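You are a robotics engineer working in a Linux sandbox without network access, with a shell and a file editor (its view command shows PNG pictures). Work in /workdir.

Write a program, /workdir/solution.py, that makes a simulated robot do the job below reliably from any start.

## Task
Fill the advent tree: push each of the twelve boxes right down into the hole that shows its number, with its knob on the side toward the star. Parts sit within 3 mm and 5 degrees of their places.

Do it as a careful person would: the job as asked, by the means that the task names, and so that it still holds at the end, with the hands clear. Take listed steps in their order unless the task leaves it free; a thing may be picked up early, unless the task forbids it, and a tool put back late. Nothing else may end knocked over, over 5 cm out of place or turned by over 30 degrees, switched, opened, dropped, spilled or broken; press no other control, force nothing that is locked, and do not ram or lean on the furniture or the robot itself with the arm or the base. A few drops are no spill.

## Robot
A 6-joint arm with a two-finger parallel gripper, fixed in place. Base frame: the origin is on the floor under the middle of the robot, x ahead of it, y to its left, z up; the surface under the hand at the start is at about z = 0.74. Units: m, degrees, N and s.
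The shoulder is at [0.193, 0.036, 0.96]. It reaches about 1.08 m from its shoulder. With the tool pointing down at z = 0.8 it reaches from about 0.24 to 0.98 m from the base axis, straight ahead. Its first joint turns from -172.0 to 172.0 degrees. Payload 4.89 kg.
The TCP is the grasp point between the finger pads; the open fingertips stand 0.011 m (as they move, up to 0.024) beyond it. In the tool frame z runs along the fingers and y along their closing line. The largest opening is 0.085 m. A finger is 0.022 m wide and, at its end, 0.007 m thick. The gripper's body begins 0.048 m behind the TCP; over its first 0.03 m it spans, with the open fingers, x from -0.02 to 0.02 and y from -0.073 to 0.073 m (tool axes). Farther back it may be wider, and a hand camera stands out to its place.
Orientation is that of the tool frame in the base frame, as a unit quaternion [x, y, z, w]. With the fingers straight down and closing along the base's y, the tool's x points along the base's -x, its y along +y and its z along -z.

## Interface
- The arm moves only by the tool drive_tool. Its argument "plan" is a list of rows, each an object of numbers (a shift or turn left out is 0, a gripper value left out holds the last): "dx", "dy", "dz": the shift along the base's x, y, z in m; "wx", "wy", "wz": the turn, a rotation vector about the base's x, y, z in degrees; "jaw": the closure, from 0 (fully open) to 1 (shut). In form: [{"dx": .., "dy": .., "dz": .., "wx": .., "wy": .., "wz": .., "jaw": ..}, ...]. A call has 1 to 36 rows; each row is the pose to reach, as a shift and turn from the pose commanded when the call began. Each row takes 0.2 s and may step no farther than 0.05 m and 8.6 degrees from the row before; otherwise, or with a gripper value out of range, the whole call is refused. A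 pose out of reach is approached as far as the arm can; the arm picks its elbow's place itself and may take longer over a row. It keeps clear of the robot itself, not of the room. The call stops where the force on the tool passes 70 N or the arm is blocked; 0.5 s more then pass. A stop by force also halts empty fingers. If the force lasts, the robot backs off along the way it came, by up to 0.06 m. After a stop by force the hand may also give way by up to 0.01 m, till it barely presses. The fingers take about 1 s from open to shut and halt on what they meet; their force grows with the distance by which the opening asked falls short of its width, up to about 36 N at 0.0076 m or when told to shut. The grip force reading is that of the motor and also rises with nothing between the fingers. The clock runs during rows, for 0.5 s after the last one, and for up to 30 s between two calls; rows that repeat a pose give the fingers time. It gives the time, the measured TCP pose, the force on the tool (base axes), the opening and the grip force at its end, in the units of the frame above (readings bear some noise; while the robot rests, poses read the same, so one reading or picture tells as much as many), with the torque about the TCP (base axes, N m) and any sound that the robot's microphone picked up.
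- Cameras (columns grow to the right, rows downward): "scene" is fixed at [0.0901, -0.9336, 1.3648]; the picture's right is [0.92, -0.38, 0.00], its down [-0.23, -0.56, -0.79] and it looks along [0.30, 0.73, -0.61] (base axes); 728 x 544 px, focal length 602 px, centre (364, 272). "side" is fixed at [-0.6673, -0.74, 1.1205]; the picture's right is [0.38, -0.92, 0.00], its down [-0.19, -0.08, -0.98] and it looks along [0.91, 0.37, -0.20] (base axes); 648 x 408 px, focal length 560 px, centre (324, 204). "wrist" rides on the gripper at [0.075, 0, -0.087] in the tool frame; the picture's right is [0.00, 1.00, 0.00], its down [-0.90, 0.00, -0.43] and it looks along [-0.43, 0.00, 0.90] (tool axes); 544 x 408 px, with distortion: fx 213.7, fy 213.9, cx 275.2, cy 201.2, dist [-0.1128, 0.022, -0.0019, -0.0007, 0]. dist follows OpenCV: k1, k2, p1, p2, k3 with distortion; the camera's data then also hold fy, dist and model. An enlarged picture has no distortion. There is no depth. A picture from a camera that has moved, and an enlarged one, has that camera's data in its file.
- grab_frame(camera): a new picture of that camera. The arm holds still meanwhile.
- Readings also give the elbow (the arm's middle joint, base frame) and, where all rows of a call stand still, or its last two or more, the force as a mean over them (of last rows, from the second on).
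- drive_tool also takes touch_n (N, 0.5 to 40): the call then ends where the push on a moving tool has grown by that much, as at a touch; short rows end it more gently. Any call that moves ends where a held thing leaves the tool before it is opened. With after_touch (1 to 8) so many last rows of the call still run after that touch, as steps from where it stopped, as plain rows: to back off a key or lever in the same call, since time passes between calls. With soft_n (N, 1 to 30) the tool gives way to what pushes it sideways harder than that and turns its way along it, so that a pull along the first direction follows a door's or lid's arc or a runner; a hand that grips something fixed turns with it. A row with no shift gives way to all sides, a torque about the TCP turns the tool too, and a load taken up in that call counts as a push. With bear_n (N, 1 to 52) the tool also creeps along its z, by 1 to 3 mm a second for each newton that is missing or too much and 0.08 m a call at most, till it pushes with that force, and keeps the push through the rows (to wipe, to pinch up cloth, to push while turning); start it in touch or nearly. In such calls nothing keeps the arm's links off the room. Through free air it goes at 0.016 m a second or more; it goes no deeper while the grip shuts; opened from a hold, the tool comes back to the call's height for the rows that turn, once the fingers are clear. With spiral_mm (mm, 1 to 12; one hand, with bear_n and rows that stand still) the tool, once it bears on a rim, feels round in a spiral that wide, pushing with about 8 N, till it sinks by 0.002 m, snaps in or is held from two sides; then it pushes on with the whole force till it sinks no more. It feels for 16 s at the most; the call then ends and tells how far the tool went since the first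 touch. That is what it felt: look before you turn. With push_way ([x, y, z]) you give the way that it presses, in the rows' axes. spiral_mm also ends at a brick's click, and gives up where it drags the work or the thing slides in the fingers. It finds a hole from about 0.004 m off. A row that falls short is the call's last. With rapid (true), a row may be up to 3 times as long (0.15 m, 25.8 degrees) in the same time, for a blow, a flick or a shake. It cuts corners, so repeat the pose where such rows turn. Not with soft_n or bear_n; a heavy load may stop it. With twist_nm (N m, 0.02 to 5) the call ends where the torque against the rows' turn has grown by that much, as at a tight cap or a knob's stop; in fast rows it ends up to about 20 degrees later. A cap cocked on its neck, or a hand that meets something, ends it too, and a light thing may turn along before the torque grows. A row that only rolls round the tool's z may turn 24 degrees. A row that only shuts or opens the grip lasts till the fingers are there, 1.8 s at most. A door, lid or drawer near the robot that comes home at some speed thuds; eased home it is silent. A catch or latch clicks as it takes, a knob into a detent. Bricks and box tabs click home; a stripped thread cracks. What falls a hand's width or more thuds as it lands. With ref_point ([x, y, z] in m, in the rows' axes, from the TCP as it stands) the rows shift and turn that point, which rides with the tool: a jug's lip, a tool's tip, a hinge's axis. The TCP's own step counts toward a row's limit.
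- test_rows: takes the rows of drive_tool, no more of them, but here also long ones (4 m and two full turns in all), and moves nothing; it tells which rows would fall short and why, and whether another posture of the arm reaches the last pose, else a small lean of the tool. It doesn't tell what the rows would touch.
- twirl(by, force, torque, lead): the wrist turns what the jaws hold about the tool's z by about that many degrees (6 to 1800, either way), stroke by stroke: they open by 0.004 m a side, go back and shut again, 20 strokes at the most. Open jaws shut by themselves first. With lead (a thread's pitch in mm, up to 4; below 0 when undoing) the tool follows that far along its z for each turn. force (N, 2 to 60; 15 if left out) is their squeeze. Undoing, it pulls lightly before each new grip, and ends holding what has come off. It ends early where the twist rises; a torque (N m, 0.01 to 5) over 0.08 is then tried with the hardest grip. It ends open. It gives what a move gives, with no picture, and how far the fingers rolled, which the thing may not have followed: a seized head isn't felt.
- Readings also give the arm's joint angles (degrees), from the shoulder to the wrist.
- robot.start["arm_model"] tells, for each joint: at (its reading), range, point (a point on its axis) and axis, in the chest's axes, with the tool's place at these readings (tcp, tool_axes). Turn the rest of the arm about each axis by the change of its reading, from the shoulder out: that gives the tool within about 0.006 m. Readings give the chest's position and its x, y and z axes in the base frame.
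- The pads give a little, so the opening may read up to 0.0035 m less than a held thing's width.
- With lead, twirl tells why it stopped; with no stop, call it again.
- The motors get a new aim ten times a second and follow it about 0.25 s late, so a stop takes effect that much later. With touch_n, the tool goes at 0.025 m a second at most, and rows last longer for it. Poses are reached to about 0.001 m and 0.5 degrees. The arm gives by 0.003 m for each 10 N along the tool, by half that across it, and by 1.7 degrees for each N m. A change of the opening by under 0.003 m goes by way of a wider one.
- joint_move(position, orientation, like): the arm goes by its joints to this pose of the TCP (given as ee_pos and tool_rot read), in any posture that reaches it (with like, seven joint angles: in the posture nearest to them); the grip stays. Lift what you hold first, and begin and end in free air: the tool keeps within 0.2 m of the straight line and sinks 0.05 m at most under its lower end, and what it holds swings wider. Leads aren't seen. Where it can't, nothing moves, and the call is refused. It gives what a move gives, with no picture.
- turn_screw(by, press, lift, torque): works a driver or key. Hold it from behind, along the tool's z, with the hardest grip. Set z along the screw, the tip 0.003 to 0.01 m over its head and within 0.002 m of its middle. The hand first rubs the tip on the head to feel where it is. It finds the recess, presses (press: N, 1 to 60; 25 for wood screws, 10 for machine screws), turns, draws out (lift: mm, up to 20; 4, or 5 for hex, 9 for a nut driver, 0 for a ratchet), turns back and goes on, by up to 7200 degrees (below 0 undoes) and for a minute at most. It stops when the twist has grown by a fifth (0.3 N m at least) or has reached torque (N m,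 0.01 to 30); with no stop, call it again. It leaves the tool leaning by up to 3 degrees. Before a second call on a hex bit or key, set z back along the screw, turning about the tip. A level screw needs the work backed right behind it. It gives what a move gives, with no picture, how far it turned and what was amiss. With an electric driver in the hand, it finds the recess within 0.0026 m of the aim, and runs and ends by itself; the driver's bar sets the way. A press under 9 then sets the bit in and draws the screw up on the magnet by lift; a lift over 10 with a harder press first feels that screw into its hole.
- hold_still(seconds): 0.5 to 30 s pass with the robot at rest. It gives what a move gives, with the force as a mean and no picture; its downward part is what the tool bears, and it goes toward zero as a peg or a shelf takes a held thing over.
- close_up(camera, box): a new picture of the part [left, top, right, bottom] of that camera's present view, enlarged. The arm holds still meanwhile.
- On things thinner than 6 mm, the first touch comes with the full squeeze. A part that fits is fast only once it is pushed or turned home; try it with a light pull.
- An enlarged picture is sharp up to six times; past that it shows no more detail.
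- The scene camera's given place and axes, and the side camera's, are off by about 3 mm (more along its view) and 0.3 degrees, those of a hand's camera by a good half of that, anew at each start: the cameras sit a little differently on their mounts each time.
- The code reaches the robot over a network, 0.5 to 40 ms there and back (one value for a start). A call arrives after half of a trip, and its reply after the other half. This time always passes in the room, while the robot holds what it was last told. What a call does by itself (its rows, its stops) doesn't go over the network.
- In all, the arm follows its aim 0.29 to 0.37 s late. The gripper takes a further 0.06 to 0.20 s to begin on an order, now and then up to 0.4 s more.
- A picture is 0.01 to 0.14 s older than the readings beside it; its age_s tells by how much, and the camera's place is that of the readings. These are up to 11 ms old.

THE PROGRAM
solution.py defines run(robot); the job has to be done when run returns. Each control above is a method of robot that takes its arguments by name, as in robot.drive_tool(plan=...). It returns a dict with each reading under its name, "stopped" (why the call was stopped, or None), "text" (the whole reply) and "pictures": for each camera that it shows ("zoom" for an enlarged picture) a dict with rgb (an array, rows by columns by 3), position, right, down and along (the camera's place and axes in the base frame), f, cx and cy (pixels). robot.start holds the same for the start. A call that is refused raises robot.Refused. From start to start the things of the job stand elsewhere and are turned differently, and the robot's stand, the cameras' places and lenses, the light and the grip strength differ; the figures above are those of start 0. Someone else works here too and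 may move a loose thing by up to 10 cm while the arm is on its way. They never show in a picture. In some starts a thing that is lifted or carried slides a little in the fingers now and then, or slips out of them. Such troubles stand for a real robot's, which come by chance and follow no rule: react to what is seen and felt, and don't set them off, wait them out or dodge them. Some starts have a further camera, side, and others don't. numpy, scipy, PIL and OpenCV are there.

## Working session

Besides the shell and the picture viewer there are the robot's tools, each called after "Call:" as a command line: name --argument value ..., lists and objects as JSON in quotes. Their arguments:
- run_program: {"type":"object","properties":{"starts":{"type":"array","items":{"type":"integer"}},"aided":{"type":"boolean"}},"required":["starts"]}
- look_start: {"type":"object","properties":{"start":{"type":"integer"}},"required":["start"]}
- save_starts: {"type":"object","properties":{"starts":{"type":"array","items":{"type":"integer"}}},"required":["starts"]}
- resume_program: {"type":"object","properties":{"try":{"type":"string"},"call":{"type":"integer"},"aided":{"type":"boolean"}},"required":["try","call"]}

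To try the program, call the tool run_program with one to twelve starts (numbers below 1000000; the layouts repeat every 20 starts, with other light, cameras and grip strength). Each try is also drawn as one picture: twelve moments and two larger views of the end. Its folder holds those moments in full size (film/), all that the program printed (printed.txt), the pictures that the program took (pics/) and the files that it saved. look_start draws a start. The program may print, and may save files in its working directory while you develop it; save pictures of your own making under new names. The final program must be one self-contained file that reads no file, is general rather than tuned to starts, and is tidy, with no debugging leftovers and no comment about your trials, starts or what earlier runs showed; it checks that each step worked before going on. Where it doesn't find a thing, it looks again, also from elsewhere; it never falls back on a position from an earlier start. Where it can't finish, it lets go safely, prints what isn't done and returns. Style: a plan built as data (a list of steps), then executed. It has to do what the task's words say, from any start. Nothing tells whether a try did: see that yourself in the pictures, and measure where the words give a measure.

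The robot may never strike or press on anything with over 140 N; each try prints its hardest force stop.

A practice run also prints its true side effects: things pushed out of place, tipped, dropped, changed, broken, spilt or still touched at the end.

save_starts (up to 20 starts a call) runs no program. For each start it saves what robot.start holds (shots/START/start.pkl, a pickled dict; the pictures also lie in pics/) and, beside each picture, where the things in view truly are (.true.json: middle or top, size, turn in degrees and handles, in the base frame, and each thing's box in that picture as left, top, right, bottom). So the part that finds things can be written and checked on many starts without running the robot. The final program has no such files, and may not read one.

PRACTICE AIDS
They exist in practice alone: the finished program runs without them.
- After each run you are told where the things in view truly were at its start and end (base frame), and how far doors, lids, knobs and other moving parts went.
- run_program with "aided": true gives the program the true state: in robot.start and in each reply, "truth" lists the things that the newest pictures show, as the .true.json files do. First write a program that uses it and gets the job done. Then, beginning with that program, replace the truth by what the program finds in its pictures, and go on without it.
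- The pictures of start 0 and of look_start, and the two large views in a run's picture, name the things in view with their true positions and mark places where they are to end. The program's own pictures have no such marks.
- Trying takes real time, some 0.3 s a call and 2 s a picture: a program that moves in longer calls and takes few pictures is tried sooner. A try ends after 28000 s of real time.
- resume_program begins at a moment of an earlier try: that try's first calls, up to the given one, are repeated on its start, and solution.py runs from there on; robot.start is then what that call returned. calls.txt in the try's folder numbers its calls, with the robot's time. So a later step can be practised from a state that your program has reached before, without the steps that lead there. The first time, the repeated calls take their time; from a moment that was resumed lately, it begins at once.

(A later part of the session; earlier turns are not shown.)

```bash
cd /workdir; cat dev/p2_vision.py
```

```text
# ---------------------------------------------------------------- seeing

class Picture:
    """A picture, its camera's pose and the blocks that stand in its view."""

    def __init__(self, data, mount=np.eye(4), blocks=()):
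        axes = np.column_stack([data["right"], data["down"], data["along"]])
        self.given = frame(data["position"], Rotation.from_matrix(axes).as_rotvec(degrees=True))
        self.pose = self.given @ mount
        self.eye = self.pose[:3, 3]
        self.rgb = np.float32(data["rgb"])
        self.focal = np.array([data["f"], data.get("fy", data["f"])])
        self.centre = np.array([data["cx"], data["cy"]])
        self.distortion = data.get("dist", (0, 0))[:2]
        self.blocks = list(blocks)

    def pixels(self, local):
        """Where points that are given in the camera's frame fall in the picture."""
        slope = local[..., :2] / np.maximum(local[..., 2:], 1e-6)
        square = np.minimum((slope ** 2).sum(axis=-1, keepdims=True), 4)
        slope *= 1 + self.distortion[0] * square + self.distortion[1] * square ** 2
        return np.float32(np.clip(slope * self.focal + self.centre, -9, 9999))

    def colours(self, points):
        """The colours at an array (rows by columns) of points; NaN outside the picture."""
        pixels = self.pixels(carry(inv(self.pose), points))
        return cv2.remap(self.rgb, pixels, None, cv2.INTER_LINEAR, borderValue=(np.nan,) * 3)

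    def pixel_size(self, point):
        """The length that one pixel spans at this point."""
        return max(carry(inv(self.pose), point)[2], 0.05) / self.focal[0]

    def hides(self, points, blocks=()):
        return hidden(points, self.eye, self.blocks + list(blocks))


def copper(colours):
    return colours[..., 0] - colours[..., 2] / 2


def rim_edge(profiles, step, pixel):
    """How strongly each profile steps off a copper rim; 1 is a plain edge."""
    sigma = max(0.2 * MM, 0.8 * pixel) / step
    slope = gaussian_filter1d(profiles, sigma, axis=1, order=1, mode="nearest") * sigma
    return norm(slope, axis=2) * np.where(copper(slope) < 0, 1, 0.3) / 5


def ink_line(light_ink):
    """A measure of how strongly each profile crosses a thin line of ink; 1 is a plain line."""
    def measure(profiles, step, pixel):
        sigma = max(0.25 * MM, 0.7 * pixel) / step
        level = profiles[..., :2].mean(axis=2) * (1 if light_ink else -1)
        smooth = gaussian_filter1d(level, sigma, axis=1, mode="nearest")
        bend = -gaussian_filter1d(smooth, sigma / 2, axis=1, order=2, mode="nearest", truncate=8)
        side = round(3 * sigma)
        wide = np.pad(smooth, ((0, 0), (side, side)), mode="edge")
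        ridge = smooth - np.maximum(wide[:, :-2 * side], wide[:, 2 * side:])
        return np.maximum(bend * sigma ** 2, 0) * np.clip(ridge / 6, 0, 1) / 4
    return measure


def scan(picture, pose, outline, measure, reach):
    """Offsets across the outline, and the measure there for each of its points."""
    pixel = picture.pixel_size(carry(pose, outline.points.mean(axis=0)))
    step = max(pixel / 3, reach / 40)
    inner = int(np.ceil(reach / step))
    spare = int(np.ceil(max(MM, 3 * pixel) / step))
    offsets = np.arange(-inner - spare, inner + spare + 1) * step
    across = outline.points[:, None] + outline.normals[:, None] * offsets[:, None]
    along = np.cross(outline.normals, (0, 0, 1))[:, None] * 0.45 * MM
    profiles = np.mean([picture.colours(carry(pose, across + k * along)) for k in (-1, 0, 1)], axis=0)
    strength = np.nan_to_num(measure(profiles, step, pixel))
    return offsets[spare:-spare], strength[:, spare:-spare]


def visible(picture, pose, outline, blocks):
    """The part of the outline that is in the picture and not behind anything."""
    points = carry(pose, outline.points[:, None] + outline.normals[:, None] * [[-MM], [MM]])
    keep = (np.isfinite(picture.colours(points)[..., 0]) & ~picture.hides(points, blocks)).all(axis=1)
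    return Outline(outline.points[keep], outline.normals[keep])


def slide_onto(picture, pose, outline, measure, reach):
    """The pose, shifted and turned in its plane to where most of the outline finds an edge."""
    offsets, strength = scan(picture, pose, outline, measure, 1.6 * reach)
    step = offsets[1] - offsets[0]
    strength = gaussian_filter1d(strength, 0.4 * MM / step, axis=1)
    strength /= strength.max(axis=1, keepdims=True) + 0.5
    middle = outline.points.mean(axis=0)
    lever = np.cross(outline.points - middle, outline.normals)[:, 2]
    turns = np.linspace(-0.6, 0.6, 21) * reach / max(abs(lever).max(), 0.02)
    shifts = offsets[abs(offsets) <= reach]
    votes = []
    for axis in (0, 1):
        rows = np.flatnonzero(outline.normals[:, axis])
        moved = turns[:, None, None] * lever[rows] + shifts[:, None] * outline.normals[rows, axis]
        columns = np.clip(np.rint((moved - offsets[0]) / step).astype(int), 0, len(offsets) - 1)
        votes.append(strength[rows, columns].sum(axis=2))
    best = np.argmax(votes[0].max(axis=1) + votes[1].max(axis=1))
    shift = [shifts[vote[best].argmax()] for vote in votes] + [0]
    return pose @ frame(middle + shift, (0, 0, np.degrees(turns[best]))) @ frame(-middle)


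def snap(picture, pose, outline, measure, reaches, leeway):
    """Fit the outline's pose to the picture.

    The leeway says how far the pose may be off, in its three shifts and its three turns.
    """
    start, firmness = pose, 0.2 * MM / np.r_[leeway[:3], np.radians(leeway[3:])]
    rows = np.arange(len(outline.points))
    for reach in reaches:
        offsets, strength = scan(picture, pose, outline, measure, reach)
        peak = strength[:, 1:-1].argmax(axis=1) + 1
        before, top, after = (strength[rows, peak + k] for k in (-1, 0, 1))
        found = (top > 1) & (top >= before) & (top >= after)
        fine = (before - after) / np.minimum(before - 2 * top + after, -1e-9) / 2
        miss = np.where(found, offsets[peak] + fine * (offsets[1] - offsets[0]), 0)
        ray = outline.points - carry(inv(pose), picture.eye)
        across = outline.normals.copy()
        across[:, 2] = -(ray * outline.normals).sum(axis=1) / ray[:, 2]
        slopes = np.hstack([across, np.cross(outline.points, across)])
        gone = inv(start) @ pose
        gone = np.r_[gone[:3, 3], np.radians(turn_of(gone))]
        change = np.zeros(6)
        for scale in np.array([1, 0.5, 0.25, 0.15, 0.15]) * reach:
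            weights = found / (1 + ((miss - slopes @ change) / scale) ** 2)
            change = np.linalg.solve(slopes.T * weights @ slopes + np.diag(firmness ** 2),
                                     slopes.T * weights @ miss - firmness ** 2 * gone)
        pose = pose @ frame(change[:3], np.degrees(change[3:]))
    close = found & (abs(miss - slopes @ change) < 0.25 * MM)
    return Fit(pose, min(close[outline.normals[:, axis] != 0].sum()
                         / max(np.count_nonzero(outline.normals[:, axis]), 8) for axis in (0, 1)))


def fit_tree(picture, guess, blocks=(), reach=7 * MM, level=True):
    """Fit the rim near a guess; if level, the guess's height and tilt are known to be right."""
    outline = visible(picture, guess, RIM, blocks)
    if len(outline.points) < 30:
        return Fit(guess, 0.0)
    pose = slide_onto(picture, guess, outline, rim_edge, reach)
    leeway = (0.1, 0.1, 0.3 * MM, 0.05, 0.05, 30) if level else (0.1, 0.1, 0.1, 10, 10, 30)
    reaches = (1.5, 0.8, 0.6) if level else (2.5, 2, 1.5, 1, 0.8, 0.6)
    return snap(picture, pose, outline, rim_edge, np.array(reaches) * MM, leeway)


def spot_tree(picture, middle, size):
    """The pose and score of the best match of the rim's pattern in a level square round a point."""
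    step = 2 * MM
    fine = copper(picture.colours(grid(size, size, step / 2) + middle))
    seen = np.isfinite(fine)
    fine = np.float32(np.log(np.maximum(np.where(seen, fine, 60), 0) + 30))
    ridges = cv2.GaussianBlur(fine, (0, 0), 1.5) - cv2.GaussianBlur(fine, (0, 0), 5)
    ridges /= np.sqrt(cv2.GaussianBlur(ridges ** 2, (0, 0), 12) + 0.03 ** 2)
    ridges = np.ascontiguousarray((ridges * seen)[::2, ::2])
    points = grid(0.28, 0.28, step / 2)
    rim = np.float32(over_holes(points, WALL) & ~over_holes(points))
    pattern = (cv2.GaussianBlur(rim, (0, 0), 1.8) - cv2.GaussianBlur(rim, (0, 0), 5))[::2, ::2]
    pattern = pattern / abs(pattern).sum()
    half = len(pattern) // 2
    best = Fit(None, -1.0)
    for angle in np.arange(0, 360, 2.5):
        turned = cv2.warpAffine(pattern, cv2.getRotationMatrix2D((half, half), angle, 1), pattern.shape)
        _, score, _, (u, v) = cv2.minMaxLoc(cv2.filter2D(ridges, -1, turned, borderType=cv2.BORDER_CONSTANT))
        if score > best.support:
            shift = np.array([u - len(ridges) // 2, len(ridges) // 2 - v, 0]) * step
            best = Fit(frame(middle + shift, (0, 0, angle)), score)
    return best


def likeness(picture, pose, light_ink, heights, is_seen):
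    """How much the print round a pose's origin looks like each number, from -1 to 1."""
    points = grid(28 * MM, 19 * MM, 0.4 * MM)
    colours = picture.colours(carry(pose, points))
    seen = np.isfinite(colours[..., 0]) & is_seen(carry(pose, points))
    if seen[abs(points[..., 0]) < 6 * MM].mean() < 0.6:
        return np.zeros(len(NUMBERS))
    level = np.log(np.nan_to_num(colours[..., :2]).mean(axis=2) + 10) * (1 if light_ink else -1)
    mask, kernel = np.float32(seen), np.ones((13, 13))
    level = cv2.GaussianBlur(level * mask, (0, 0), 0.8) / (cv2.GaussianBlur(mask, (0, 0), 0.8) + 1e-6)
    lowest = cv2.erode(np.where(seen, level, np.float32(9)), kernel)
    ink = (level - cv2.dilate(np.where(seen, lowest, np.float32(-9)), kernel))[seen]
    return np.array([np.corrcoef(ink, numeral(number, points, heights[number > 9])[seen])[0, 1]
                     for number in NUMBERS])


def read_floor(picture, tree, hole):
    """How much the print on a hole's floor looks like each number."""
    eye = carry(inv(tree), picture.eye)

    def is_seen(points):
        local = carry(inv(tree), points)
        at_rim = local + (eye - local) * HOLE_DEPTH / (eye[2] + HOLE_DEPTH)
        return over_hole(local, hole, -MM) & over_hole(at_rim, hole, -MM) & ~picture.hides(points)

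    place = tree @ frame((hole.x, hole.y + 10 * MM, -HOLE_DEPTH))
    return likeness(picture, place, False, (14.8 * MM, 14.8 * MM), is_seen)


def fit_box(picture, guess, width, light_ink, slide=0.0, reaches=(2.5, 1.5, 0.8, 0.5, 0.5)):
    """Fit a lid's border line near a guess and read its number; None if either fails."""
    measure, border = ink_line(light_ink), rectangle(0, 0, *border_size(width), 1.2 * MM)
    pose = guess
    for stage in (reaches[:-2], reaches[-2:]):
        outline = visible(picture, pose, border, [knob_block(pose)])
        if len(outline.points) < 30 or carry(inv(pose), picture.eye)[2] < 0.03:
            return None
        if slide and pose is guess:
            pose = slide_onto(picture, pose, outline, measure, slide)
        pose, support = snap(picture, pose, outline, measure, np.array(stage) * MM,
                             (0.03, 0.03, 0.03, 30, 30, 30))
    if support < 0.7:
        return None
    boxes = []
    for lid in (pose, pose @ frame(turn=(0, 0, 180))):
        scores = likeness(picture, lid @ frame((0, -6.9 * MM, 0)), light_ink, (16 * MM, 13.5 * MM),
                          lambda points, lid=lid: ~picture.hides(points, [knob_block(lid)]))
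        if scores.max() > 0.8 and scores.max() - np.sort(scores)[-2] > 0.03:
            boxes.append(Box(NUMBERS[scores.argmax()], lid, width, light_ink, scores.max() * support))
    return max(boxes, key=lambda box: box.score, default=None)


def parallelogram(hull):
    """The corners of the smallest parallelogram round these points, clockwise in the picture."""
    angles = np.radians(np.arange(180))
    normals = np.column_stack([np.cos(angles), np.sin(angles)])
    low, high = (hull @ normals.T).min(axis=0), (hull @ normals.T).max(axis=0)
    sine = np.sin(angles - angles[:, None])
    area = np.where(sine > 0.6, np.outer(high - low, high - low) / np.maximum(sine, 0.6), np.inf)
    i, j = np.unravel_index(area.argmin(), area.shape)
    sides = np.array([[low[i], high[i], high[i], low[i]], [low[j], low[j], high[j], high[j]]])
    return np.linalg.solve(normals[[i, j]], sides).T


def ink_loops(picture, pixel):
    """The corners of everything that may be a lid's border line, and whether its ink is light."""
    levels = np.log(cv2.GaussianBlur(picture.rgb[..., :2], (0, 0), max(0.5, 0.12 * MM / pixel)) + 12)
    kernel = cv2.getStructuringElement(cv2.MORPH_ELLIPSE, (2 * max(2, round(0.8 * MM / pixel)) + 1,) * 2)
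    for light_ink, operation in ((True, cv2.MORPH_TOPHAT), (False, cv2.MORPH_BLACKHAT)):
        lines = cv2.morphologyEx(levels, operation, kernel).max(axis=2)
        for contrast in (0.2, 0.32, 0.5, 0.75):
            marks = cv2.morphologyEx(np.uint8(lines > contrast), cv2.MORPH_CLOSE, np.ones((3, 3)))
            for contour in cv2.findContours(marks, cv2.RETR_LIST, cv2.CHAIN_APPROX_SIMPLE)[0]:
                hull = cv2.convexHull(contour)
                area = cv2.contourArea(hull)
                if (18 * MM) ** 2 < area * pixel ** 2 < (62 * MM) ** 2:
                    corners = parallelogram(hull[:, 0])
                    if area > 0.8 * cv2.contourArea(np.float32(corners)):
                        yield corners, light_ink


def lid_guesses(picture, corners):
    """The poses and widths of lids whose border would show these corners."""
    slopes = (corners - picture.centre) / picture.focal
    for width, first in product(sorted({hole.width for hole in HOLES}), (0, 1)):
        model = np.array([[-1, 1, 0], [1, 1, 0], [1, -1, 0], [-1, -1, 0]]) * np.r_[border_size(width) / 2, 0]
        _, turns, shifts, _ = cv2.solvePnPGeneric(model, np.roll(slopes, first, axis=0), np.eye(3), None,
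                                                  flags=cv2.SOLVEPNP_IPPE)
        for turn, shift in zip(turns, shifts):
            if np.isfinite([turn, shift]).all():
                yield picture.pose @ frame(shift.ravel(), np.degrees(turn.ravel())), width


def find_boxes(picture, lid_z):
    """The boxes whose lids show in an enlarged picture, at about this height."""
    size = np.array(picture.rgb.shape[1::-1])
    axis = picture.pose[:3, :3] @ np.r_[(size / 2 - picture.centre) / picture.focal, 1]
    pixel = picture.pixel_size(picture.eye + axis * (lid_z - picture.eye[2]) / axis[2])
    boxes, settled = [], []
    for corners, light_ink in ink_loops(picture, pixel):
        if any(norm(corners.mean(axis=0) - middle) * pixel < 10 * MM for middle in settled):
            continue
        fits = [fit_box(picture, pose, width, light_ink) for pose, width in lid_guesses(picture, corners)
                if -0.045 < pose[2, 3] - lid_z < 0.065]
        fits = [box for box in fits if box and -0.03 < box.pose[2, 3] - lid_z < 0.06]
        if fits:
            boxes.append(max(fits, key=lambda box: box.score))
            settled.append(corners.mean(axis=0))
    return boxes
```

```bash
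cd /workdir; cat dev/p4_job.py
```

```text
# ---------------------------------------------------------------- the job

class Job:
    """What is known of the tree and the boxes, and the steps that work on them."""

    def __init__(self, robot):
        self.robot, self.arm = robot, Arm(robot)
        self.tree = None
        self.holes = {}
        self.boxes = {}
        self.last_seen = {}
        self.seated = set()
        self.held = None

    # ---- places

    @property
    def travel_z(self):
        """The tool's height at which a held box clears every knob."""
        rim = TABLE_Z + 0.04 if self.tree is None else self.tree[2, 3]
        return rim + 0.082

    @property
    def loose_lid_z(self):
        return self.tree[2, 3] - TREE_HEIGHT + BOX_HEIGHT

    def seat(self, number):
        """The pose of a box that is right down in its hole."""
        hole = self.holes[number]
        return self.tree @ frame((hole.x, hole.y, BOX_HEIGHT - HOLE_DEPTH))

    def viewpoint(self, place, height, back=0.0, pitch=0.0):
        """The tool's pose with the camera this high over a place, and this far along its -y."""
        tool = levelled(place) @ frame(turn=(pitch, 0, 0)) @ HAND_DOWN
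        tool[:3, 3] = carry(levelled(place), (0, -back, height)) - tool[:3, :3] @ self.arm.camera[:3, 3]
        radius = norm(tool[:2, 3])
        tool[:2, 3] *= np.clip(radius, *VIEW_RADII) / radius
        return self.arm.within_wrist_range(tool)

    def travel(self, target, jaw=None):
        """Go up, across and down to a pose."""
        high = max(self.travel_z, min(self.arm.pose[2, 3], target[2, 3]))
        path = [at_height(self.arm.pose, high)] if self.arm.pose[2, 3] < high - 5 * MM else []
        path += [at_height(target, high)] if target[2, 3] < high - 12 * MM else []
        for pose in path + [target]:
            stopped = self.arm.move(pose, jaw=jaw if pose is target else None)
            if stopped:
                raise Trouble(f"the move was {stopped}")

    # ---- the tree

    def view_tree(self, guess, turn=0.0, pitch=0.0):
        """A picture of the whole tree from the side of its foot, or turned and pitched from there."""
        place = guess @ frame(turn=(0, 0, turn))
        self.travel(self.viewpoint(place, 0.24, 0.24 * np.tan(np.radians(22 + pitch)), pitch))
        return self.arm.look(patch(guess, 0.22, 0.24))

    def tree_guesses(self):
        """Rough poses of the tree: from the cameras as they stand, then from places round about."""
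        middle = np.r_[self.arm.pose[:2, 3], self.travel_z - 0.082]
        for camera in ("wrist", "scene"):
            yield spot_tree(Picture(self.robot.grab_frame(camera=camera)["pictures"][camera]), middle, 1.2)
        bearing = np.degrees(np.arctan2(middle[1], middle[0]))
        for turn in (0, 30, -30, 60, -60):
            place = frame(turn=(0, 0, bearing + turn - 90)) @ frame((0, 0.62, middle[2]))
            self.travel(self.viewpoint(place, 0.36, 0.1))
            picture = Picture(self.robot.grab_frame(camera="wrist")["pictures"]["wrist"])
            yield spot_tree(picture, place[:3, 3], 0.8)

    def find_tree(self):
        for guess in self.tree_guesses():
            if guess.support > 0.45:
                picture = self.view_tree(guess.pose)
                fit = fit_tree(picture, spot_tree(picture, guess.pose[:3, 3], 0.3).pose, level=False)
                if fit.support > 0.5 and lean(fit.pose) < 3:
                    self.tree = levelled(fit.pose)
                    return
        raise Trouble("no picture shows the tree")

    def calibrate(self):
        """Find how the hand's camera really sits, from views of the tree from several sides."""
        views = []
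        for turn, pitch in ((0, 16), (60, 0), (0, -14), (-60, 0), (0, 0)):
            picture = self.view_tree(self.tree, turn, pitch)
            fit = fit_tree(picture, self.tree, level=False)
            if fit.support < 0.5:
                self.find_tree()
                raise Trouble("the tree was not where it had been seen")
            views.append((picture.given, inv(picture.pose) @ fit.pose))

        def misfit(x):
            mount, tree = frame(x[:3], x[3:6]), frame(x[6:9], (0, 0, x[9])) @ self.tree
            gaps = [inv(tree) @ given @ mount @ seen for given, seen in views]
            return np.concatenate([np.r_[gap[:3, 3] / (0.2 * MM), turn_of(gap) / 0.06] for gap in gaps]
                                  + [x[:3] / (3 * MM), x[3:6] / 0.3])

        best = least_squares(misfit, np.zeros(10), x_scale=[MM] * 3 + [0.1] * 3 + [MM] * 3 + [0.1])
        if abs(best.fun[:-6]).max() > 6:
            raise Trouble("the views of the tree do not agree")
        self.arm.mount = frame(best.x[:3], best.x[3:6])
        self.tree = frame(best.x[6:9], (0, 0, best.x[9])) @ self.tree

    def seated_blocks(self):
        return [block for number in self.seated
                for block in box_blocks(self.seat(number), self.holes[number].width)]

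    def follow_tree(self, picture, blocks=()):
        """The tree as this picture shows it; it is loose, so every look corrects its place."""
        fit = fit_tree(picture, self.tree, self.seated_blocks() + list(blocks))
        if fit.support < 0.45:
            return None
        self.tree = at_height(levelled(fit.pose), self.tree[2, 3])
        return fit.pose

    def read_holes(self):
        scores = np.zeros((len(HOLES), len(NUMBERS)))
        for back, height in ((0.1, 0.24), (0.04, 0.28), (0.14, 0.3)):
            self.travel(self.viewpoint(self.tree, height, back))
            picture = self.arm.look(patch(self.tree, 0.22, 0.24))
            tree = self.follow_tree(picture)
            if tree is None:
                self.find_tree()
                raise Trouble("the tree was not where it had been seen")
            scores = np.maximum(scores, [read_floor(picture, tree, hole) for hole in HOLES])
            places, numbers = linear_sum_assignment(-scores)
            if scores[places, numbers].min() > 0.65:
                self.holes = {NUMBERS[number]: HOLES[place] for place, number in zip(places, numbers)}
                return
        raise Trouble("the numbers in the holes cannot be read")

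    # ---- finding boxes

    def note(self, boxes):
        for box in boxes:
            if box.width == self.holes[box.number].width:
                self.boxes[box.number] = box
                self.last_seen[box.number] = box.pose

    def search(self, wanted, near):
        """Look down on patch after patch round a place, till the wanted boxes have been seen."""
        middle = frame(np.r_[near[:2, 3], self.loose_lid_z], (0, 0, heading(self.tree)))
        for lattice, back in ((middle, 0.0), (middle @ frame((0.085, 0.055, 0), (0, 0, 0)), 0.08)):
            for column, row in spiral(2):
                if all(number in self.boxes for number in wanted):
                    return
                place = lattice @ frame((0.17 * column, 0.11 * row, 0))
                self.travel(self.viewpoint(place, 0.28, back))
                self.note(find_boxes(self.arm.look(patch(place, 0.24, 0.18)), self.loose_lid_z))
        missing = [number for number in wanted if number not in self.boxes]
        if missing:
            raise Trouble(f"no picture shows the boxes {missing}")

    def find_all_boxes(self):
        self.search(NUMBERS, self.tree)

    def grip_for(self, box):
        return self.arm.within_wrist_range(box.pose @ KNOB_GRIP)

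    def approach(self, number):
        """Bring the open hand over a box's knob, and give the box as it is seen from there."""
        for _ in range(4):
            self.search([number], self.last_seen.get(number, self.tree))
            box = self.boxes.pop(number)
            self.travel(self.grip_for(box) @ frame((0, 0, -0.052)), JAW_AJAR)
            picture = self.arm.look(patch(box.pose, box.width + 0.04, BOX_LENGTH + 0.03))
            seen = fit_box(picture, box.pose, box.width, box.light_ink, slide=4 * MM)
            self.note([seen] if seen else find_boxes(picture, box.pose[2, 3]))
            if number in self.boxes:
                distance, angle = apart(box.pose, self.boxes[number].pose)
                if distance < 8 * MM and angle < 10:
                    return self.boxes[number]
        raise Trouble("the box does not stay where it was seen")

    # ---- handling a box

    def holding(self):
        return self.held is not None and 0.006 < self.arm.gap < 0.016

    def see_held(self):
        """Measure how the box sits in the fingers, and give it as it hangs now."""
        if not self.holding():
            raise Trouble(f"the fingers hold no knob (opening {self.arm.gap / MM:.1f} mm)")
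        guess = self.arm.pose @ self.held.pose
        picture = self.arm.look(patch(guess @ frame((0, -0.004, 0)), self.held.width + 0.016, 0.052))
        for drop, turn, tip in product((0, 5), (0, 10, -10, 22, -22), (0, 12, -12)):
            knob = guess @ frame((0, KNOB_Y, -drop * MM), (tip, 0, turn))
            box = fit_box(picture, knob @ frame((0, -KNOB_Y, 0)), self.held.width, self.held.light_ink, 3 * MM)
            if box and box.number == self.held.number:
                self.held = box._replace(pose=inv(self.arm.pose) @ box.pose)
                return box
        raise Trouble("the box cannot be made out in the fingers")

    def pick(self, number):
        box = self.approach(number)
        grip = self.grip_for(box)
        self.arm.move(grip, pace=0.005, touch_n=5)
        if apart(self.arm.pose, grip)[0] > 1.2 * MM:
            self.arm.move(grip, pace=0.005, touch_n=5)
        if apart(self.arm.pose, grip)[0] > 3 * MM:
            raise Trouble("the fingers do not get round the knob")
        self.arm.set_jaw(JAW_SHUT)
        self.held = box._replace(pose=inv(self.arm.pose) @ box.pose)
        self.see_held()
        del self.boxes[number]
        self.seated.discard(number)

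    def offset_from(self, target, box):
        """How far, at most, a lower corner of the box is sideways from where the target puts it."""
        corners = patch(frame((0, 0, -BOX_HEIGHT)), box.width, BOX_LENGTH)
        return abs(carry(inv(target) @ box.pose, corners) - corners)[:, :2].max()

    def see_hole(self, number):
        """The held box and its seat, as they are seen from here."""
        box = self.see_held()
        picture = self.arm.look(patch(self.seat(number) @ frame((0, -0.02, 0)), 0.15, 0.11))
        tree = self.follow_tree(picture, box_blocks(box.pose, box.width))
        if tree is None:
            return box, None
        return box, tree @ inv(self.tree) @ self.seat(number)

    def line_up(self, number):
        """Hold the box just over its hole, square to it."""
        self.travel(at_height(self.seat(number) @ inv(self.held.pose), self.travel_z))
        for attempt in range(8):
            box, seat = self.see_hole(number)
            if seat is None:
                self.find_tree()
                self.travel(at_height(self.seat(number) @ inv(self.held.pose), self.travel_z))
                continue
            target = raised(seat, HOLE_DEPTH + 4 * MM)
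            distance, angle = apart(target, box.pose)
            offset = self.offset_from(target, box)
            if distance < 2.5 * MM and angle < 0.8 and offset < (0.6 + 0.1 * attempt) * MM:
                return seat
            if offset > 8 * MM:
                target = raised(seat, HOLE_DEPTH + 0.026)
            stopped = self.arm.move(target @ inv(self.held.pose), pace=0.01)
            if stopped:
                raise Trouble(f"the move was {stopped}")
        raise Trouble("the box does not line up with its hole")

    def push_home(self, number):
        for _ in range(4):
            self.line_up(number)
            self.arm.move(raised(self.arm.pose, -HOLE_DEPTH - 0.012), pace=0.004, touch_n=8)
            box, seat = self.see_hole(number)
            if seat is not None and (inv(seat) @ box.pose)[2, 3] < 0.8 * MM:
                return
        raise Trouble("the box does not go down into its hole")

    def let_go(self):
        self.arm.set_jaw(JAW_AJAR)
        self.held = None
        self.arm.move(at_height(self.arm.pose, max(self.travel_z, self.arm.pose[2, 3])), pace=0.02)

    def fill_hole(self, number):
        if number in self.seated:
            return
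        self.pick(number)
        self.push_home(number)
        self.let_go()
        self.seated.add(number)

    def make_safe(self):
        """After trouble: set down what is held, open the hand and raise it."""
        if self.holding():
            self.travel(raised(self.last_seen[self.held.number], 0.012) @ inv(self.held.pose))
            self.arm.move(raised(self.arm.pose, -0.02), pace=0.004, touch_n=4)
        elif self.held:
            self.last_seen[self.held.number] = self.arm.pose
            self.boxes.pop(self.held.number, None)
        self.let_go()

    def inspect(self):
        """See for every box that it shows its hole's number and sits right down in it."""
        good = set()
        for row in sorted({hole.y for hole in HOLES}):
            place = self.tree @ frame((0, row, 0))
            self.travel(self.viewpoint(place, 0.22, 0.06))
            picture = self.arm.look(patch(place, 0.21, 0.11))
            tree = self.follow_tree(picture)
            if tree is None:
                self.find_tree()
                raise Trouble("the tree was not where it had been seen")
            for number in (number for number, hole in self.holes.items() if hole.y == row):
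                seat = tree @ inv(self.tree) @ self.seat(number)
                for light_ink in (True, False):
                    box = fit_box(picture, seat, self.holes[number].width, light_ink, 2 * MM, (1, 0.7, 0.5, 0.5))
                    if box and box.number == number and np.all(np.less(apart(seat, box.pose), (2 * MM, 3))):
                        good.add(number)
        self.seated = good

    def withdraw(self):
        self.travel(self.viewpoint(self.tree, 0.3, 0.1), JAW_WIDE)


# ---------------------------------------------------------------- the plan

Step = namedtuple("Step", "title action arguments tries vital", defaults=((), 3, False))


def build_plan():
    fill = [Step(f"put box {number} into its hole", Job.fill_hole, (number,), 5) for number in NUMBERS]
    check = [Step("check every box", Job.inspect)]
    return [Step("find the tree", Job.find_tree, vital=True),
            Step("calibrate the hand's camera", Job.calibrate, vital=True),
            Step("read the numbers in the holes", Job.read_holes, vital=True),
            Step("find the boxes", Job.find_all_boxes, tries=1),
            *fill, *check, *fill,
            Step("withdraw the hand", Job.withdraw)]


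def execute(job, step):
    for _ in range(step.tries):
        try:
            step.action(job, *step.arguments)
            return True
        except (Trouble, job.robot.Refused) as trouble:
            print(f"{step.title}: {trouble}")
            job.make_safe()
    return False


def run(robot):
    job = Job(robot)
    for step in build_plan():
        if not execute(job, step) and step.vital:
            break
    missing = [number for number in NUMBERS if number not in job.seated]
    print(f"Not done: the boxes {missing} are not in their holes." if missing
          else "Done: all twelve boxes sit right down in their holes.")
```

View /workdir/runs/006_start0/film.png

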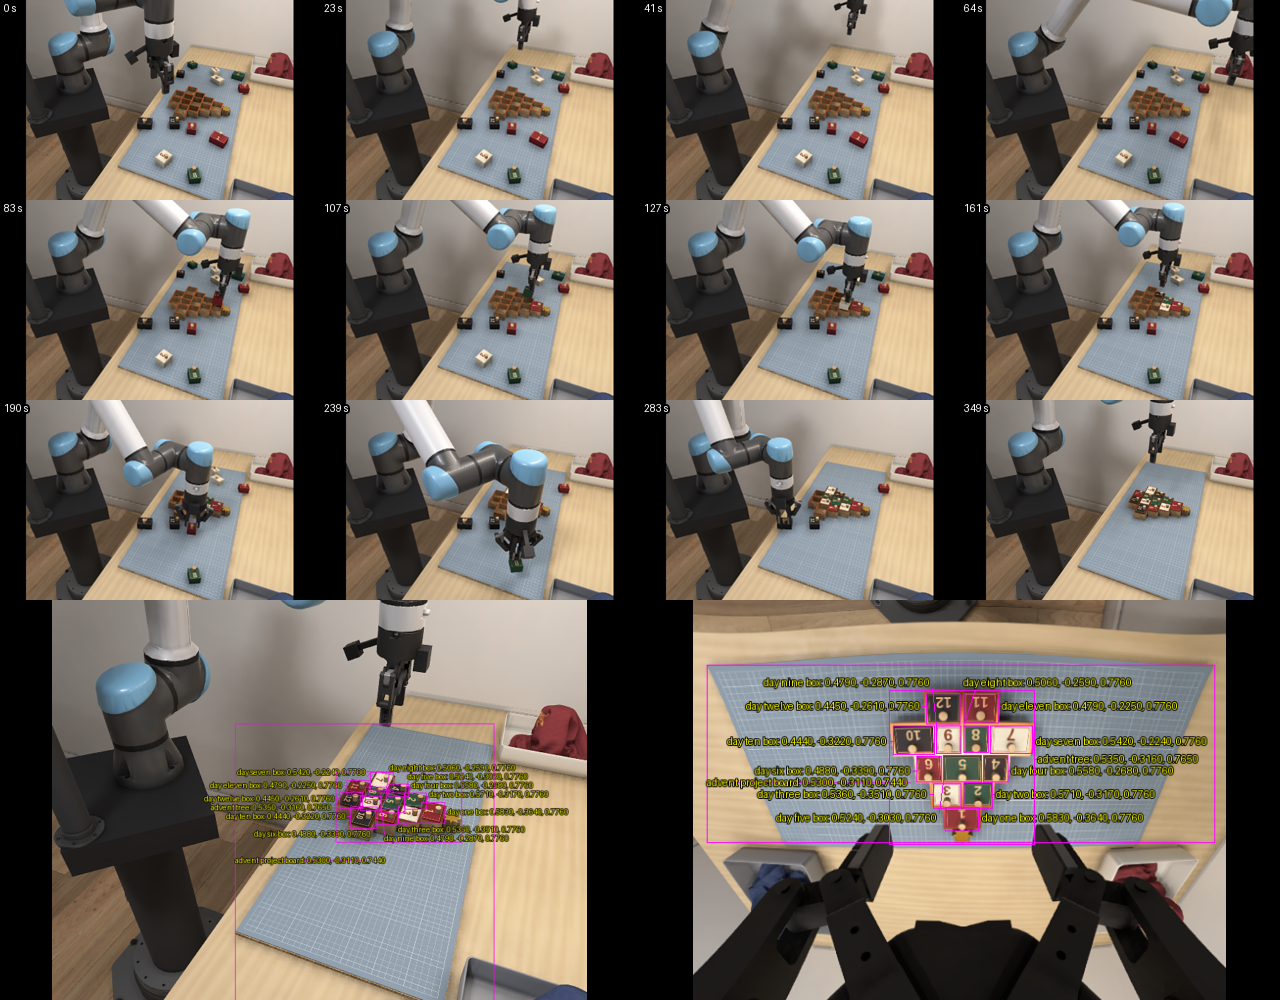

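```bash
cd /workdir; cat runs/006_start0/printed.txt | cut -c1-260 | head -150; ls runs/006_start0; du -sh runs/006_start0
```

```text
#3 tree [ 521.74 -303.71  777.71   -0.     -0.   -135.12]
#13 mount [ 0.05  2.02 -3.25 -0.1   0.15  0.08] tree [ 523.   -304.15  781.77   -0.     -0.   -135.09]
#15 holes [1, 2, 3, 4, 5, 6, 7, 8, 9, 10, 11, 12]
   #19 saw 4:[578. -49. 777.] l1 h51 s0.96
   #21 saw 12:[ 387. -370.  778.] l0 h-113 s0.88
   #23 saw 10:[ 280. -327.  778.] l0 h152 s0.90 12:[ 388. -370.  778.] l0 h-113 s0.78
   #25 saw 6:[ 435. -424.  778.] l0 h147 s0.97 12:[ 388. -370.  777.] l0 h-113 s0.98
   #27 saw 1:[ 497. -510.  778.] l0 h-60 s0.89
   #31 saw 11:[ 794. -285.  778.] l0 h151 s0.96 7:[ 720. -175.  777.] l0 h104 s0.97
   #33 saw 7:[ 720. -175.  778.] l0 h104 s0.97
   #35 saw 2:[684.  12. 778.] l0 h102 s0.97 4:[581. -47. 786.] l65 h48 s0.72
   #37 saw 4:[577. -50. 777.] l0 h51 s0.92
   #39 saw 4:[578. -49. 778.] l1 h51 s0.93
   #43 saw 10:[ 280. -328.  778.] l0 h152 s0.86
   #49 saw 3:[ 282. -510.  776.] l2 h-154 s0.97
   #51 saw 8:[ 341. -605.  777.] l0 h-18 s0.98
   #55 saw 1:[ 497. -510.  777.] l0 h-60 s0.95
   #59 saw 11:[ 794. -285.  778.] l0 h151 s0.98
   #61 saw 5:[ 842. -184.  778.] l0 h-56 s0.84
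   #63 saw 5:[ 841. -184.  778.] l0 h-56 s0.86 7:[ 719. -175.  778.] l0 h104 s0.95 9:[758. -99. 780.] l15 h-1 s0.94
   #65 saw 1:[ 497. -510.  778.] l0 h-60 s0.98
#69 picked 1 t 78.9 real 122 q6 -90.0 gap 0.0117 hand [-0.2  -0.59 -0.04  0.14  0.07  0.09]
   #73 rel [ 0.61  0.83 54.7  -0.09 -0.21 -0.05] hand [ 0.24 -0.18  0.16  0.09 -0.02  0.06] s0.97 tree [ 523.1 -304. ] -135.07 sup 0.95
   #76 rel [-0.23  0.67 29.53  0.3   0.01 -0.01] hand [ 0.24 -0.29  0.29 -0.06 -0.01  0.09] s0.97 tree [ 523.1 -304. ] -135.08 sup 0.94
   #79 rel [ 0.18 -0.06 30.27 -0.16 -0.19  0.  ] hand [ 0.1  -0.56 -0.03  0.02  0.01  0.1 ] s0.97 tree [ 523.  -303.8] -135.08 sup 0.95
   #80 t=88.7 stopped in row 11: the force on the tool changed by as much as was asked; the commanded pose now lies on the row's line, as far along as the tool got ["stopped in row 11: the force on the tool changed by as much as was asked; the commanded pose n
   #82 rel [ 0.36 -0.15 -0.06 -0.13 -0.01  0.09] hand [ 0.38 -0.17 -0.05  0.04  0.2   0.11] s0.97 tree [ 522.9 -304.3] -135.16 sup 0.98
   #86 saw 2:[683.  12. 778.] l0 h102 s0.98
#90 picked 2 t 101.5 real 150 q6 156.6 gap 0.0112 hand [-0.46  0.72  0.89  0.07  0.3  -0.12]
   #94 rel [ 0.41 -1.23 56.89 -0.21  0.12 -0.16] hand [ 0.55  0.18  0.59  0.07  0.37 -0.17] s0.96 tree [ 523.  -304.2] -135.19 sup 0.92
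   #97 rel [-0.7  -0.45 28.93  0.3  -0.18  0.17] hand [ 0.26 -0.11  0.77  0.02  0.48 -0.09] s0.96 tree [ 522.7 -304. ] -135.19 sup 0.97
   #98 t=111.2 stopped in row 10: the force on the tool changed by as much as was asked; the commanded pose now lies on the row's line, as far along as the tool got ["stopped in row 10: the force on the tool changed by as much as was asked; the commanded pose 
   #100 rel [-0.47  0.29 -0.02 -0.1  -0.    0.04] hand [ 0.3   0.09  0.75 -0.17  0.48 -0.13] s0.96 tree [ 522.7 -304.1] -135.09 sup 0.97
   #104 saw 3:[ 282. -510.  778.] l0 h-154 s0.97
#108 picked 3 t 122.0 real 175 q6 -16.7 gap 0.0119 hand [ 0.22 -0.1   0.11 -0.23  0.33  0.13]
   #112 rel [-0.53  0.54 52.91  0.2   0.49 -0.15] hand [ 0.25 -0.22 -0.41 -0.14  0.48  0.14] s0.85 tree [ 522.9 -303.9] -135.10 sup 0.98
   #115 rel [ 1.17 -2.05 31.33 -0.17 -0.17 -0.16] hand [ 0.08 -0.14 -0.18 -0.27  0.41  0.15] s0.86 tree [ 522.9 -303.9] -135.08 sup 0.95
   #118 rel [ 0.41 -0.14 30.24 -0.04 -0.19 -0.18] hand [ 0.17 -0.11 -0.44 -0.15  0.39  0.14] s0.86 tree [ 523.1 -304. ] -135.08 sup 0.96
   #119 t=131.3 stopped in row 10: the force on the tool changed by as much as was asked; the commanded pose now lies on the row's line, as far along as the tool got ["stopped in row 10: the force on the tool changed by as much as was asked; the commanded pose
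   #121 rel [-0.38  0.08  0.07 -0.2  -0.   -0.16] hand [ 0.34  0.05 -0.07 -0.42  0.53  0.15] s0.88 tree [ 523.  -304.2] -135.08 sup 0.97
   #126 saw 4:[578. -50. 778.] l0 h51 s0.98
#129 picked 4 t 145.2 real 205 q6 -160.9 gap 0.0117 hand [-0.8   0.07 -0.28  0.31 -1.32 -0.29]
   #134 rel [ 1.25  1.4  53.06  0.31  0.01  0.13] hand [ 0.25 -0.32 -0.3   0.31 -1.22 -0.31] s0.97 tree [ 522.7 -304. ] -135.11 sup 0.89
   #137 rel [-0.78 -0.49 30.53 -0.18 -0.23 -0.35] hand [ 0.18 -0.18 -0.07  0.21 -1.16 -0.27] s0.97 tree [ 522.7 -304.1] -135.10 sup 0.97
   #140 rel [ 0.12 -0.16 30.68 -0.41  0.25  0.15] hand [ 0.24 -0.07 -0.3   0.2  -1.22 -0.26] s0.97 tree [ 522.8 -304. ] -135.08 sup 0.95
   #141 t=158.4 stopped in row 10: the force on the tool changed by as much as was asked; the commanded pose now lies on the row's line, as far along as the tool got ["stopped in row 10: the force on the tool changed by as much as was asked; the commanded pose
   #143 rel [-0.04  0.45 -0.04 -0.49  0.21  0.15] hand [ 0.33  0.01 -0.42  0.08 -1.15 -0.29] s0.97 tree [ 522.7 -304.3] -135.10 sup 0.97
   #147 saw 5:[ 841. -184.  778.] l0 h-56 s0.98
#151 picked 5 t 169.8 real 237 q6 -55.9 gap 0.0112 hand [-0.14 -0.67  0.7   0.14 -0.3  -0.03]
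   #155 rel [ 2.56 -0.07 53.57  0.11 -0.16 -0.27] hand [ 0.34 -0.18  0.44  0.17 -0.23 -0.04] s0.94 tree [ 522.9 -303.7] -135.16 sup 0.95
   #158 rel [-1.5  -0.91 29.17  0.11 -0.08  0.09] hand [ 0.22 -0.21  0.47  0.04 -0.22  0.05] s0.95 tree [ 522.8 -304. ] -135.07 sup 0.98
   #161 rel [ 0.45 -0.16 30.22  0.1  -0.07  0.09] hand [ 0.17  0.17  0.54  0.14 -0.17  0.04] s0.94 tree [ 523.  -304.1] -135.08 sup 0.97
   #162 t=179.7 stopped in row 11: the force on the tool changed by as much as was asked; the commanded pose now lies on the row's line, as far along as the tool got ["stopped in row 11: the force on the tool changed by as much as was asked; the commanded pose
   #164 rel [-0.4   0.51 -0.05 -0.08  0.02 -0.01] hand [ 0.22 -0.23  0.33  0.01 -0.18 -0.02] s0.95 tree [ 523.  -304.1] -135.04 sup 0.96
   #168 saw 6:[ 435. -424.  778.] l0 h147 s0.97
#172 picked 6 t 191.1 real 270 q6 59.8 gap 0.0117 hand [ 0.02 -0.82  0.02 -0.16 -0.2   0.01]
   #176 rel [ 1.14 -0.62 53.83  0.55  0.06 -0.19] hand [ 0.3  -1.03 -0.41  0.23 -0.08 -0.03] s0.97 tree [ 523.2 -304.1] -135.03 sup 0.97
   #179 rel [ 0.37 -1.09 29.68 -0.16 -0.17  0.26] hand [ 0.16 -1.13 -0.02  0.14 -0.05  0.04] s0.97 tree [ 523.2 -304.2] -135.04 sup 0.96
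   #182 rel [-0.41  0.79 29.92  0.31  0.05 -0.27] hand [ 0.11 -1.12  0.14  0.08 -0.06 -0.02] s0.97 tree [ 523.2 -304.2] -135.03 sup 0.94
   #185 rel [ 0.01 -0.35 29.86 -0.12  0.22  0.24] hand [ 0.43 -1.31 -0.01  0.06  0.03  0.01] s0.97 tree [ 523.  -304.2] -135.01 sup 0.97
   #186 t=202.0 stopped in row 10: the force on the tool changed by as much as was asked; the commanded pose now lies on the row's line, as far along as the tool got ["stopped in row 10: the force on the tool changed by as much as was asked; the commanded pose
   #188 rel [-0.03 -0.04 -0.03 -0.15  0.22  0.25] hand [ 0.47 -1.08 -0.08  0.03  0.03 -0.02] s0.97 tree [ 522.9 -304.3] -135.05 sup 0.98
   #192 saw 7:[ 719. -175.  778.] l0 h104 s0.97
#196 picked 7 t 214.7 real 305 q6 139.5 gap 0.0119 hand [-0.47  0.75 -0.64 -0.36  0.07  0.34]
   #200 rel [ 1.76 -2.48 53.42 -0.13  0.1   0.09] hand [ 0.27  0.52 -0.34 -0.29  0.17  0.31] s0.82 tree [ 523.  -304.5] -135.06 sup 0.98
   #203 rel [-0.72  0.36 30.29 -0.15  0.11  0.08] hand [ 0.01  0.65 -0.75 -0.3   0.17  0.26] s0.82 tree [ 523.2 -304.6] -135.10 sup 0.97
   #206 rel [ 0.38  0.87 30.4   0.05 -0.35  0.04] hand [ 0.4  -0.02 -0.42 -0.23  0.29  0.26] s0.83 tree [ 522.8 -304.3] -135.06 sup 0.94
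   #209 rel [-0.4  -0.18 29.3   0.26  0.08 -0.32] hand [ 0.33  0.05 -0.53 -0.31  0.22  0.3 ] s0.83 tree [ 522.7 -304.3] -135.07 sup 1.00
   #210 t=226.7 stopped in row 10: the force on the tool changed by as much as was asked; the commanded pose now lies on the row's line, as far along as the tool got ["stopped in row 10: the force on the tool changed by as much as was asked; the commanded pose
   #212 rel [-0.53 -0.28 -0.07 -0.01  0.03 -0.15] hand [ 0.42  0.3  -0.47 -0.56  0.17  0.35] s0.86 tree [ 522.4 -304.1] -135.04 sup 0.89
   #216 saw 8:[ 341. -605.  778.] l0 h-18 s0.97
#219 picked 8 t 238.1 real 342 q6 -148.2 gap 0.0113 hand [-0.39 -0.46 -0.39 -0.03 -1.37  0.04]
   #223 rel [ 0.89  0.82 53.22 -0.17  0.29  0.1 ] hand [ 0.39  0.02 -0.31 -0.25 -1.33  0.03] s0.95 tree [ 522.6 -303.7] -134.98 sup 0.94
   #226 rel [ 0.41 -0.15 30.53  0.14 -0.16 -0.36] hand [ 0.38 -0.36 -0.5  -0.16 -1.25 -0.04] s0.95 tree [ 522.5 -303.7] -134.97 sup 0.95
   #227 t=247.6 stopped in row 10: the force on the tool changed by as much as was asked; the commanded pose now lies on the row's line, as far along as the tool got ["stopped in row 10: the force on the tool changed by as much as was asked; the commanded pose
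   #229 rel [ 0.08 -0.06 -0.03 -0.3  -0.15 -0.33] hand [ 0.12 -0.25 -0.21 -0.55 -1.37 -0.02] s0.95 tree [ 522.7 -303.5] -134.97 sup 0.96
   #233 saw 9:[758. -99. 778.] l0 h-1 s0.98
   #236 saw 9:[758. -98. 778.] l0 h-1 s0.98
#240 picked 9 t 263.2 real 376 q6 -107.7 gap 0.0115 hand [-0.56  0.78  0.15 -0.23 -1.38 -0.42]
   #244 rel [ 0.26 -0.45 53.04  0.24 -0.25 -0.25] hand [ 0.42  0.51  0.17 -0.19 -1.29 -0.41] s0.87 tree [ 522.6 -303.6] -134.98 sup 0.99
   #247 rel [ 0.03  0.09 29.63 -0.12  0.25 -0.14] hand [ 0.03  0.59  0.1  -0.33 -1.08 -0.47] s0.88 tree [ 523.  -303.7] -134.99 sup 0.97
   #248 t=273.2 stopped in row 11: the force on the tool changed by as much as was asked; the commanded pose now lies on the row's line, as far along as the tool got ["stopped in row 11: the force on the tool changed by as much as was asked; the commanded pose
   #250 rel [ 0.17  0.5  -0.01 -0.25  0.19 -0.11] hand [ 0.03  0.46  0.02 -0.47 -1.12 -0.42] s0.90 tree [ 522.8 -303.5] -134.98 sup 0.92
   #254 saw 10:[ 280. -328.  778.] l0 h152 s0.98
#258 picked 10 t 284.6 real 411 q6 41.1 gap 0.0111 hand [ 0.13 -1.15  0.49 -0.17  0.87  0.  ]
   #262 rel [ 0.58 -1.74 54.39  0.27  0.03 -0.14] hand [ 0.17 -1.39  0.65 -0.2   0.83 -0.07] s0.98 tree [ 523.  -303.6] -134.96 sup 0.99
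   #265 rel [ 0.44 -0.92 30.35 -0.15 -0.17  0.35] hand [ 0.04 -1.51  0.47 -0.09  0.85 -0.06] s0.98 tree [ 522.8 -303.6] -134.98 sup 0.94
   #268 rel [-0.09  0.02 30.25 -0.35  0.34 -0.19] hand [ 0.14 -1.28  0.42 -0.17  0.79 -0.08] s0.98 tree [ 523.  -303.7] -134.92 sup 0.94
   #269 t=294.4 stopped in row 10: the force on the tool changed by as much as was asked; the commanded pose now lies on the row's line, as far along as the tool got ["stopped in row 10: the force on the tool changed by as much as was asked; the commanded pose
   #271 rel [-0.43  0.58 -0.06 -0.29  0.05 -0.05] hand [ 0.19 -1.48  0.37 -0.09  0.75 -0.01] s0.98 tree [ 523.1 -303.5] -134.98 sup 0.97
   #275 saw 11:[ 794. -285.  778.] l0 h151 s0.98
#279 picked 11 t 305.8 real 452 q6 87.6 gap 0.0112 hand [-0.01  0.07  0.39 -0.02 -0.4  -0.06]
   #283 rel [-0.67 -1.57 53.73  0.41 -0.16  0.1 ] hand [-0.01 -0.76  0.37  0.08 -0.28  0.08] s0.98 tree [ 523.  -303.6] -135.05 sup 0.94
   #286 rel [ 0.29 -0.55 30.05 -0.23  0.19  0.06] hand [ 0.12 -0.71  0.11  0.19 -0.24  0.06] s0.98 tree [ 522.9 -303.7] -135.03 sup 0.98
   #287 t=314.4 stopped in row 10: the force on the tool changed by as much as was asked; the commanded pose now lies on the row's line, as far along as the tool got ["stopped in row 10: the force on the tool changed by as much as was asked; the commanded pose
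   #289 rel [ 0.08 -0.28  0.   -0.3   0.11  0.2 ] hand [ 0.19 -0.31  0.56  0.12 -0.33  0.05] s0.98 tree [ 522.9 -304.1] -135.18 sup 0.94
   #293 saw 12:[ 388. -370.  778.] l0 h-113 s0.98
#296 picked 12 t 323.6 real 486 q6 -40.6 gap 0.0117 hand [ 0.25 -0.67  0.1   0.06 -0.15 -0.23]
   #300 rel [-0.15 -0.25 54.5   0.05 -0.16 -0.28] hand [ 0.2  -0.41 -0.08  0.14 -0.11 -0.24] s0.98 tree [ 522.9 -303.8] -134.99 sup 0.87
   #303 rel [-0.3   0.43 29.05  0.06 -0.19 -0.21] hand [ 0.48 -0.4  -0.18  0.15 -0.14 -0.21] s0.98 tree [ 522.9 -303.8] -135.03 sup 0.93
   #304 t=329.6 stopped in row 4: the force on the tool changed by as much as was asked; the commanded pose now lies on the row's line, as far along as the tool got ["stopped in row 4: the force on the tool changed by as much as was asked; the commanded pose n
   #306 rel [ 0.61  0.74 24.61 -0.11  0.03 -0.1 ] hand [ 0.18 -0.78  0.03 -0.01  0.08 -0.21] s0.98 tree [ 522.9 -303.8] -135.04 sup 0.81
   #310 rel [ 0.4   0.53 54.16  0.03 -0.06  0.32] hand [-0.03 -0.85 -0.07  0.12 -0.01 -0.17] s0.98 tree [ 522.9 -303.3] -135.01 sup 0.94
   #313 rel [ 0.4   0.6  30.62  0.36  0.15 -0.18] hand [ 0.29 -0.38 -0.23  0.18 -0.03 -0.15] s0.98 tree [ 522.9 -303.6] -135.00 sup 0.92
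   #316 rel [ 0.46  0.49 29.93 -0.14 -0.   -0.15] hand [ 0.33 -0.65  0.05  0.1  -0.02 -0.15] s0.98 tree [ 523.  -303.8] -135.03 sup 0.80
   #317 t=337.3 stopped in row 10: the force on the tool changed by as much as was asked; the commanded pose now lies on the row's line, as far along as the tool got ["stopped in row 10: the force on the tool changed by as much as was asked; the commanded pose
   #319 rel [ 0.19  0.39 -0.08 -0.08 -0.01 -0.3 ] hand [ 0.31 -0.31 -0.42  0.16 -0.03 -0.14] s0.98 tree [ 523.1 -303.7] -134.87 sup 0.85
#331 seated [1, 2, 3, 4, 5, 6, 7, 8, 9, 10, 11, 12]
Done: all twelve boxes sit right down in their holes.
real 545 s
calls.txt
film
film.png
pics
printed.txt
solution.py
46M	runs/006_start0
```

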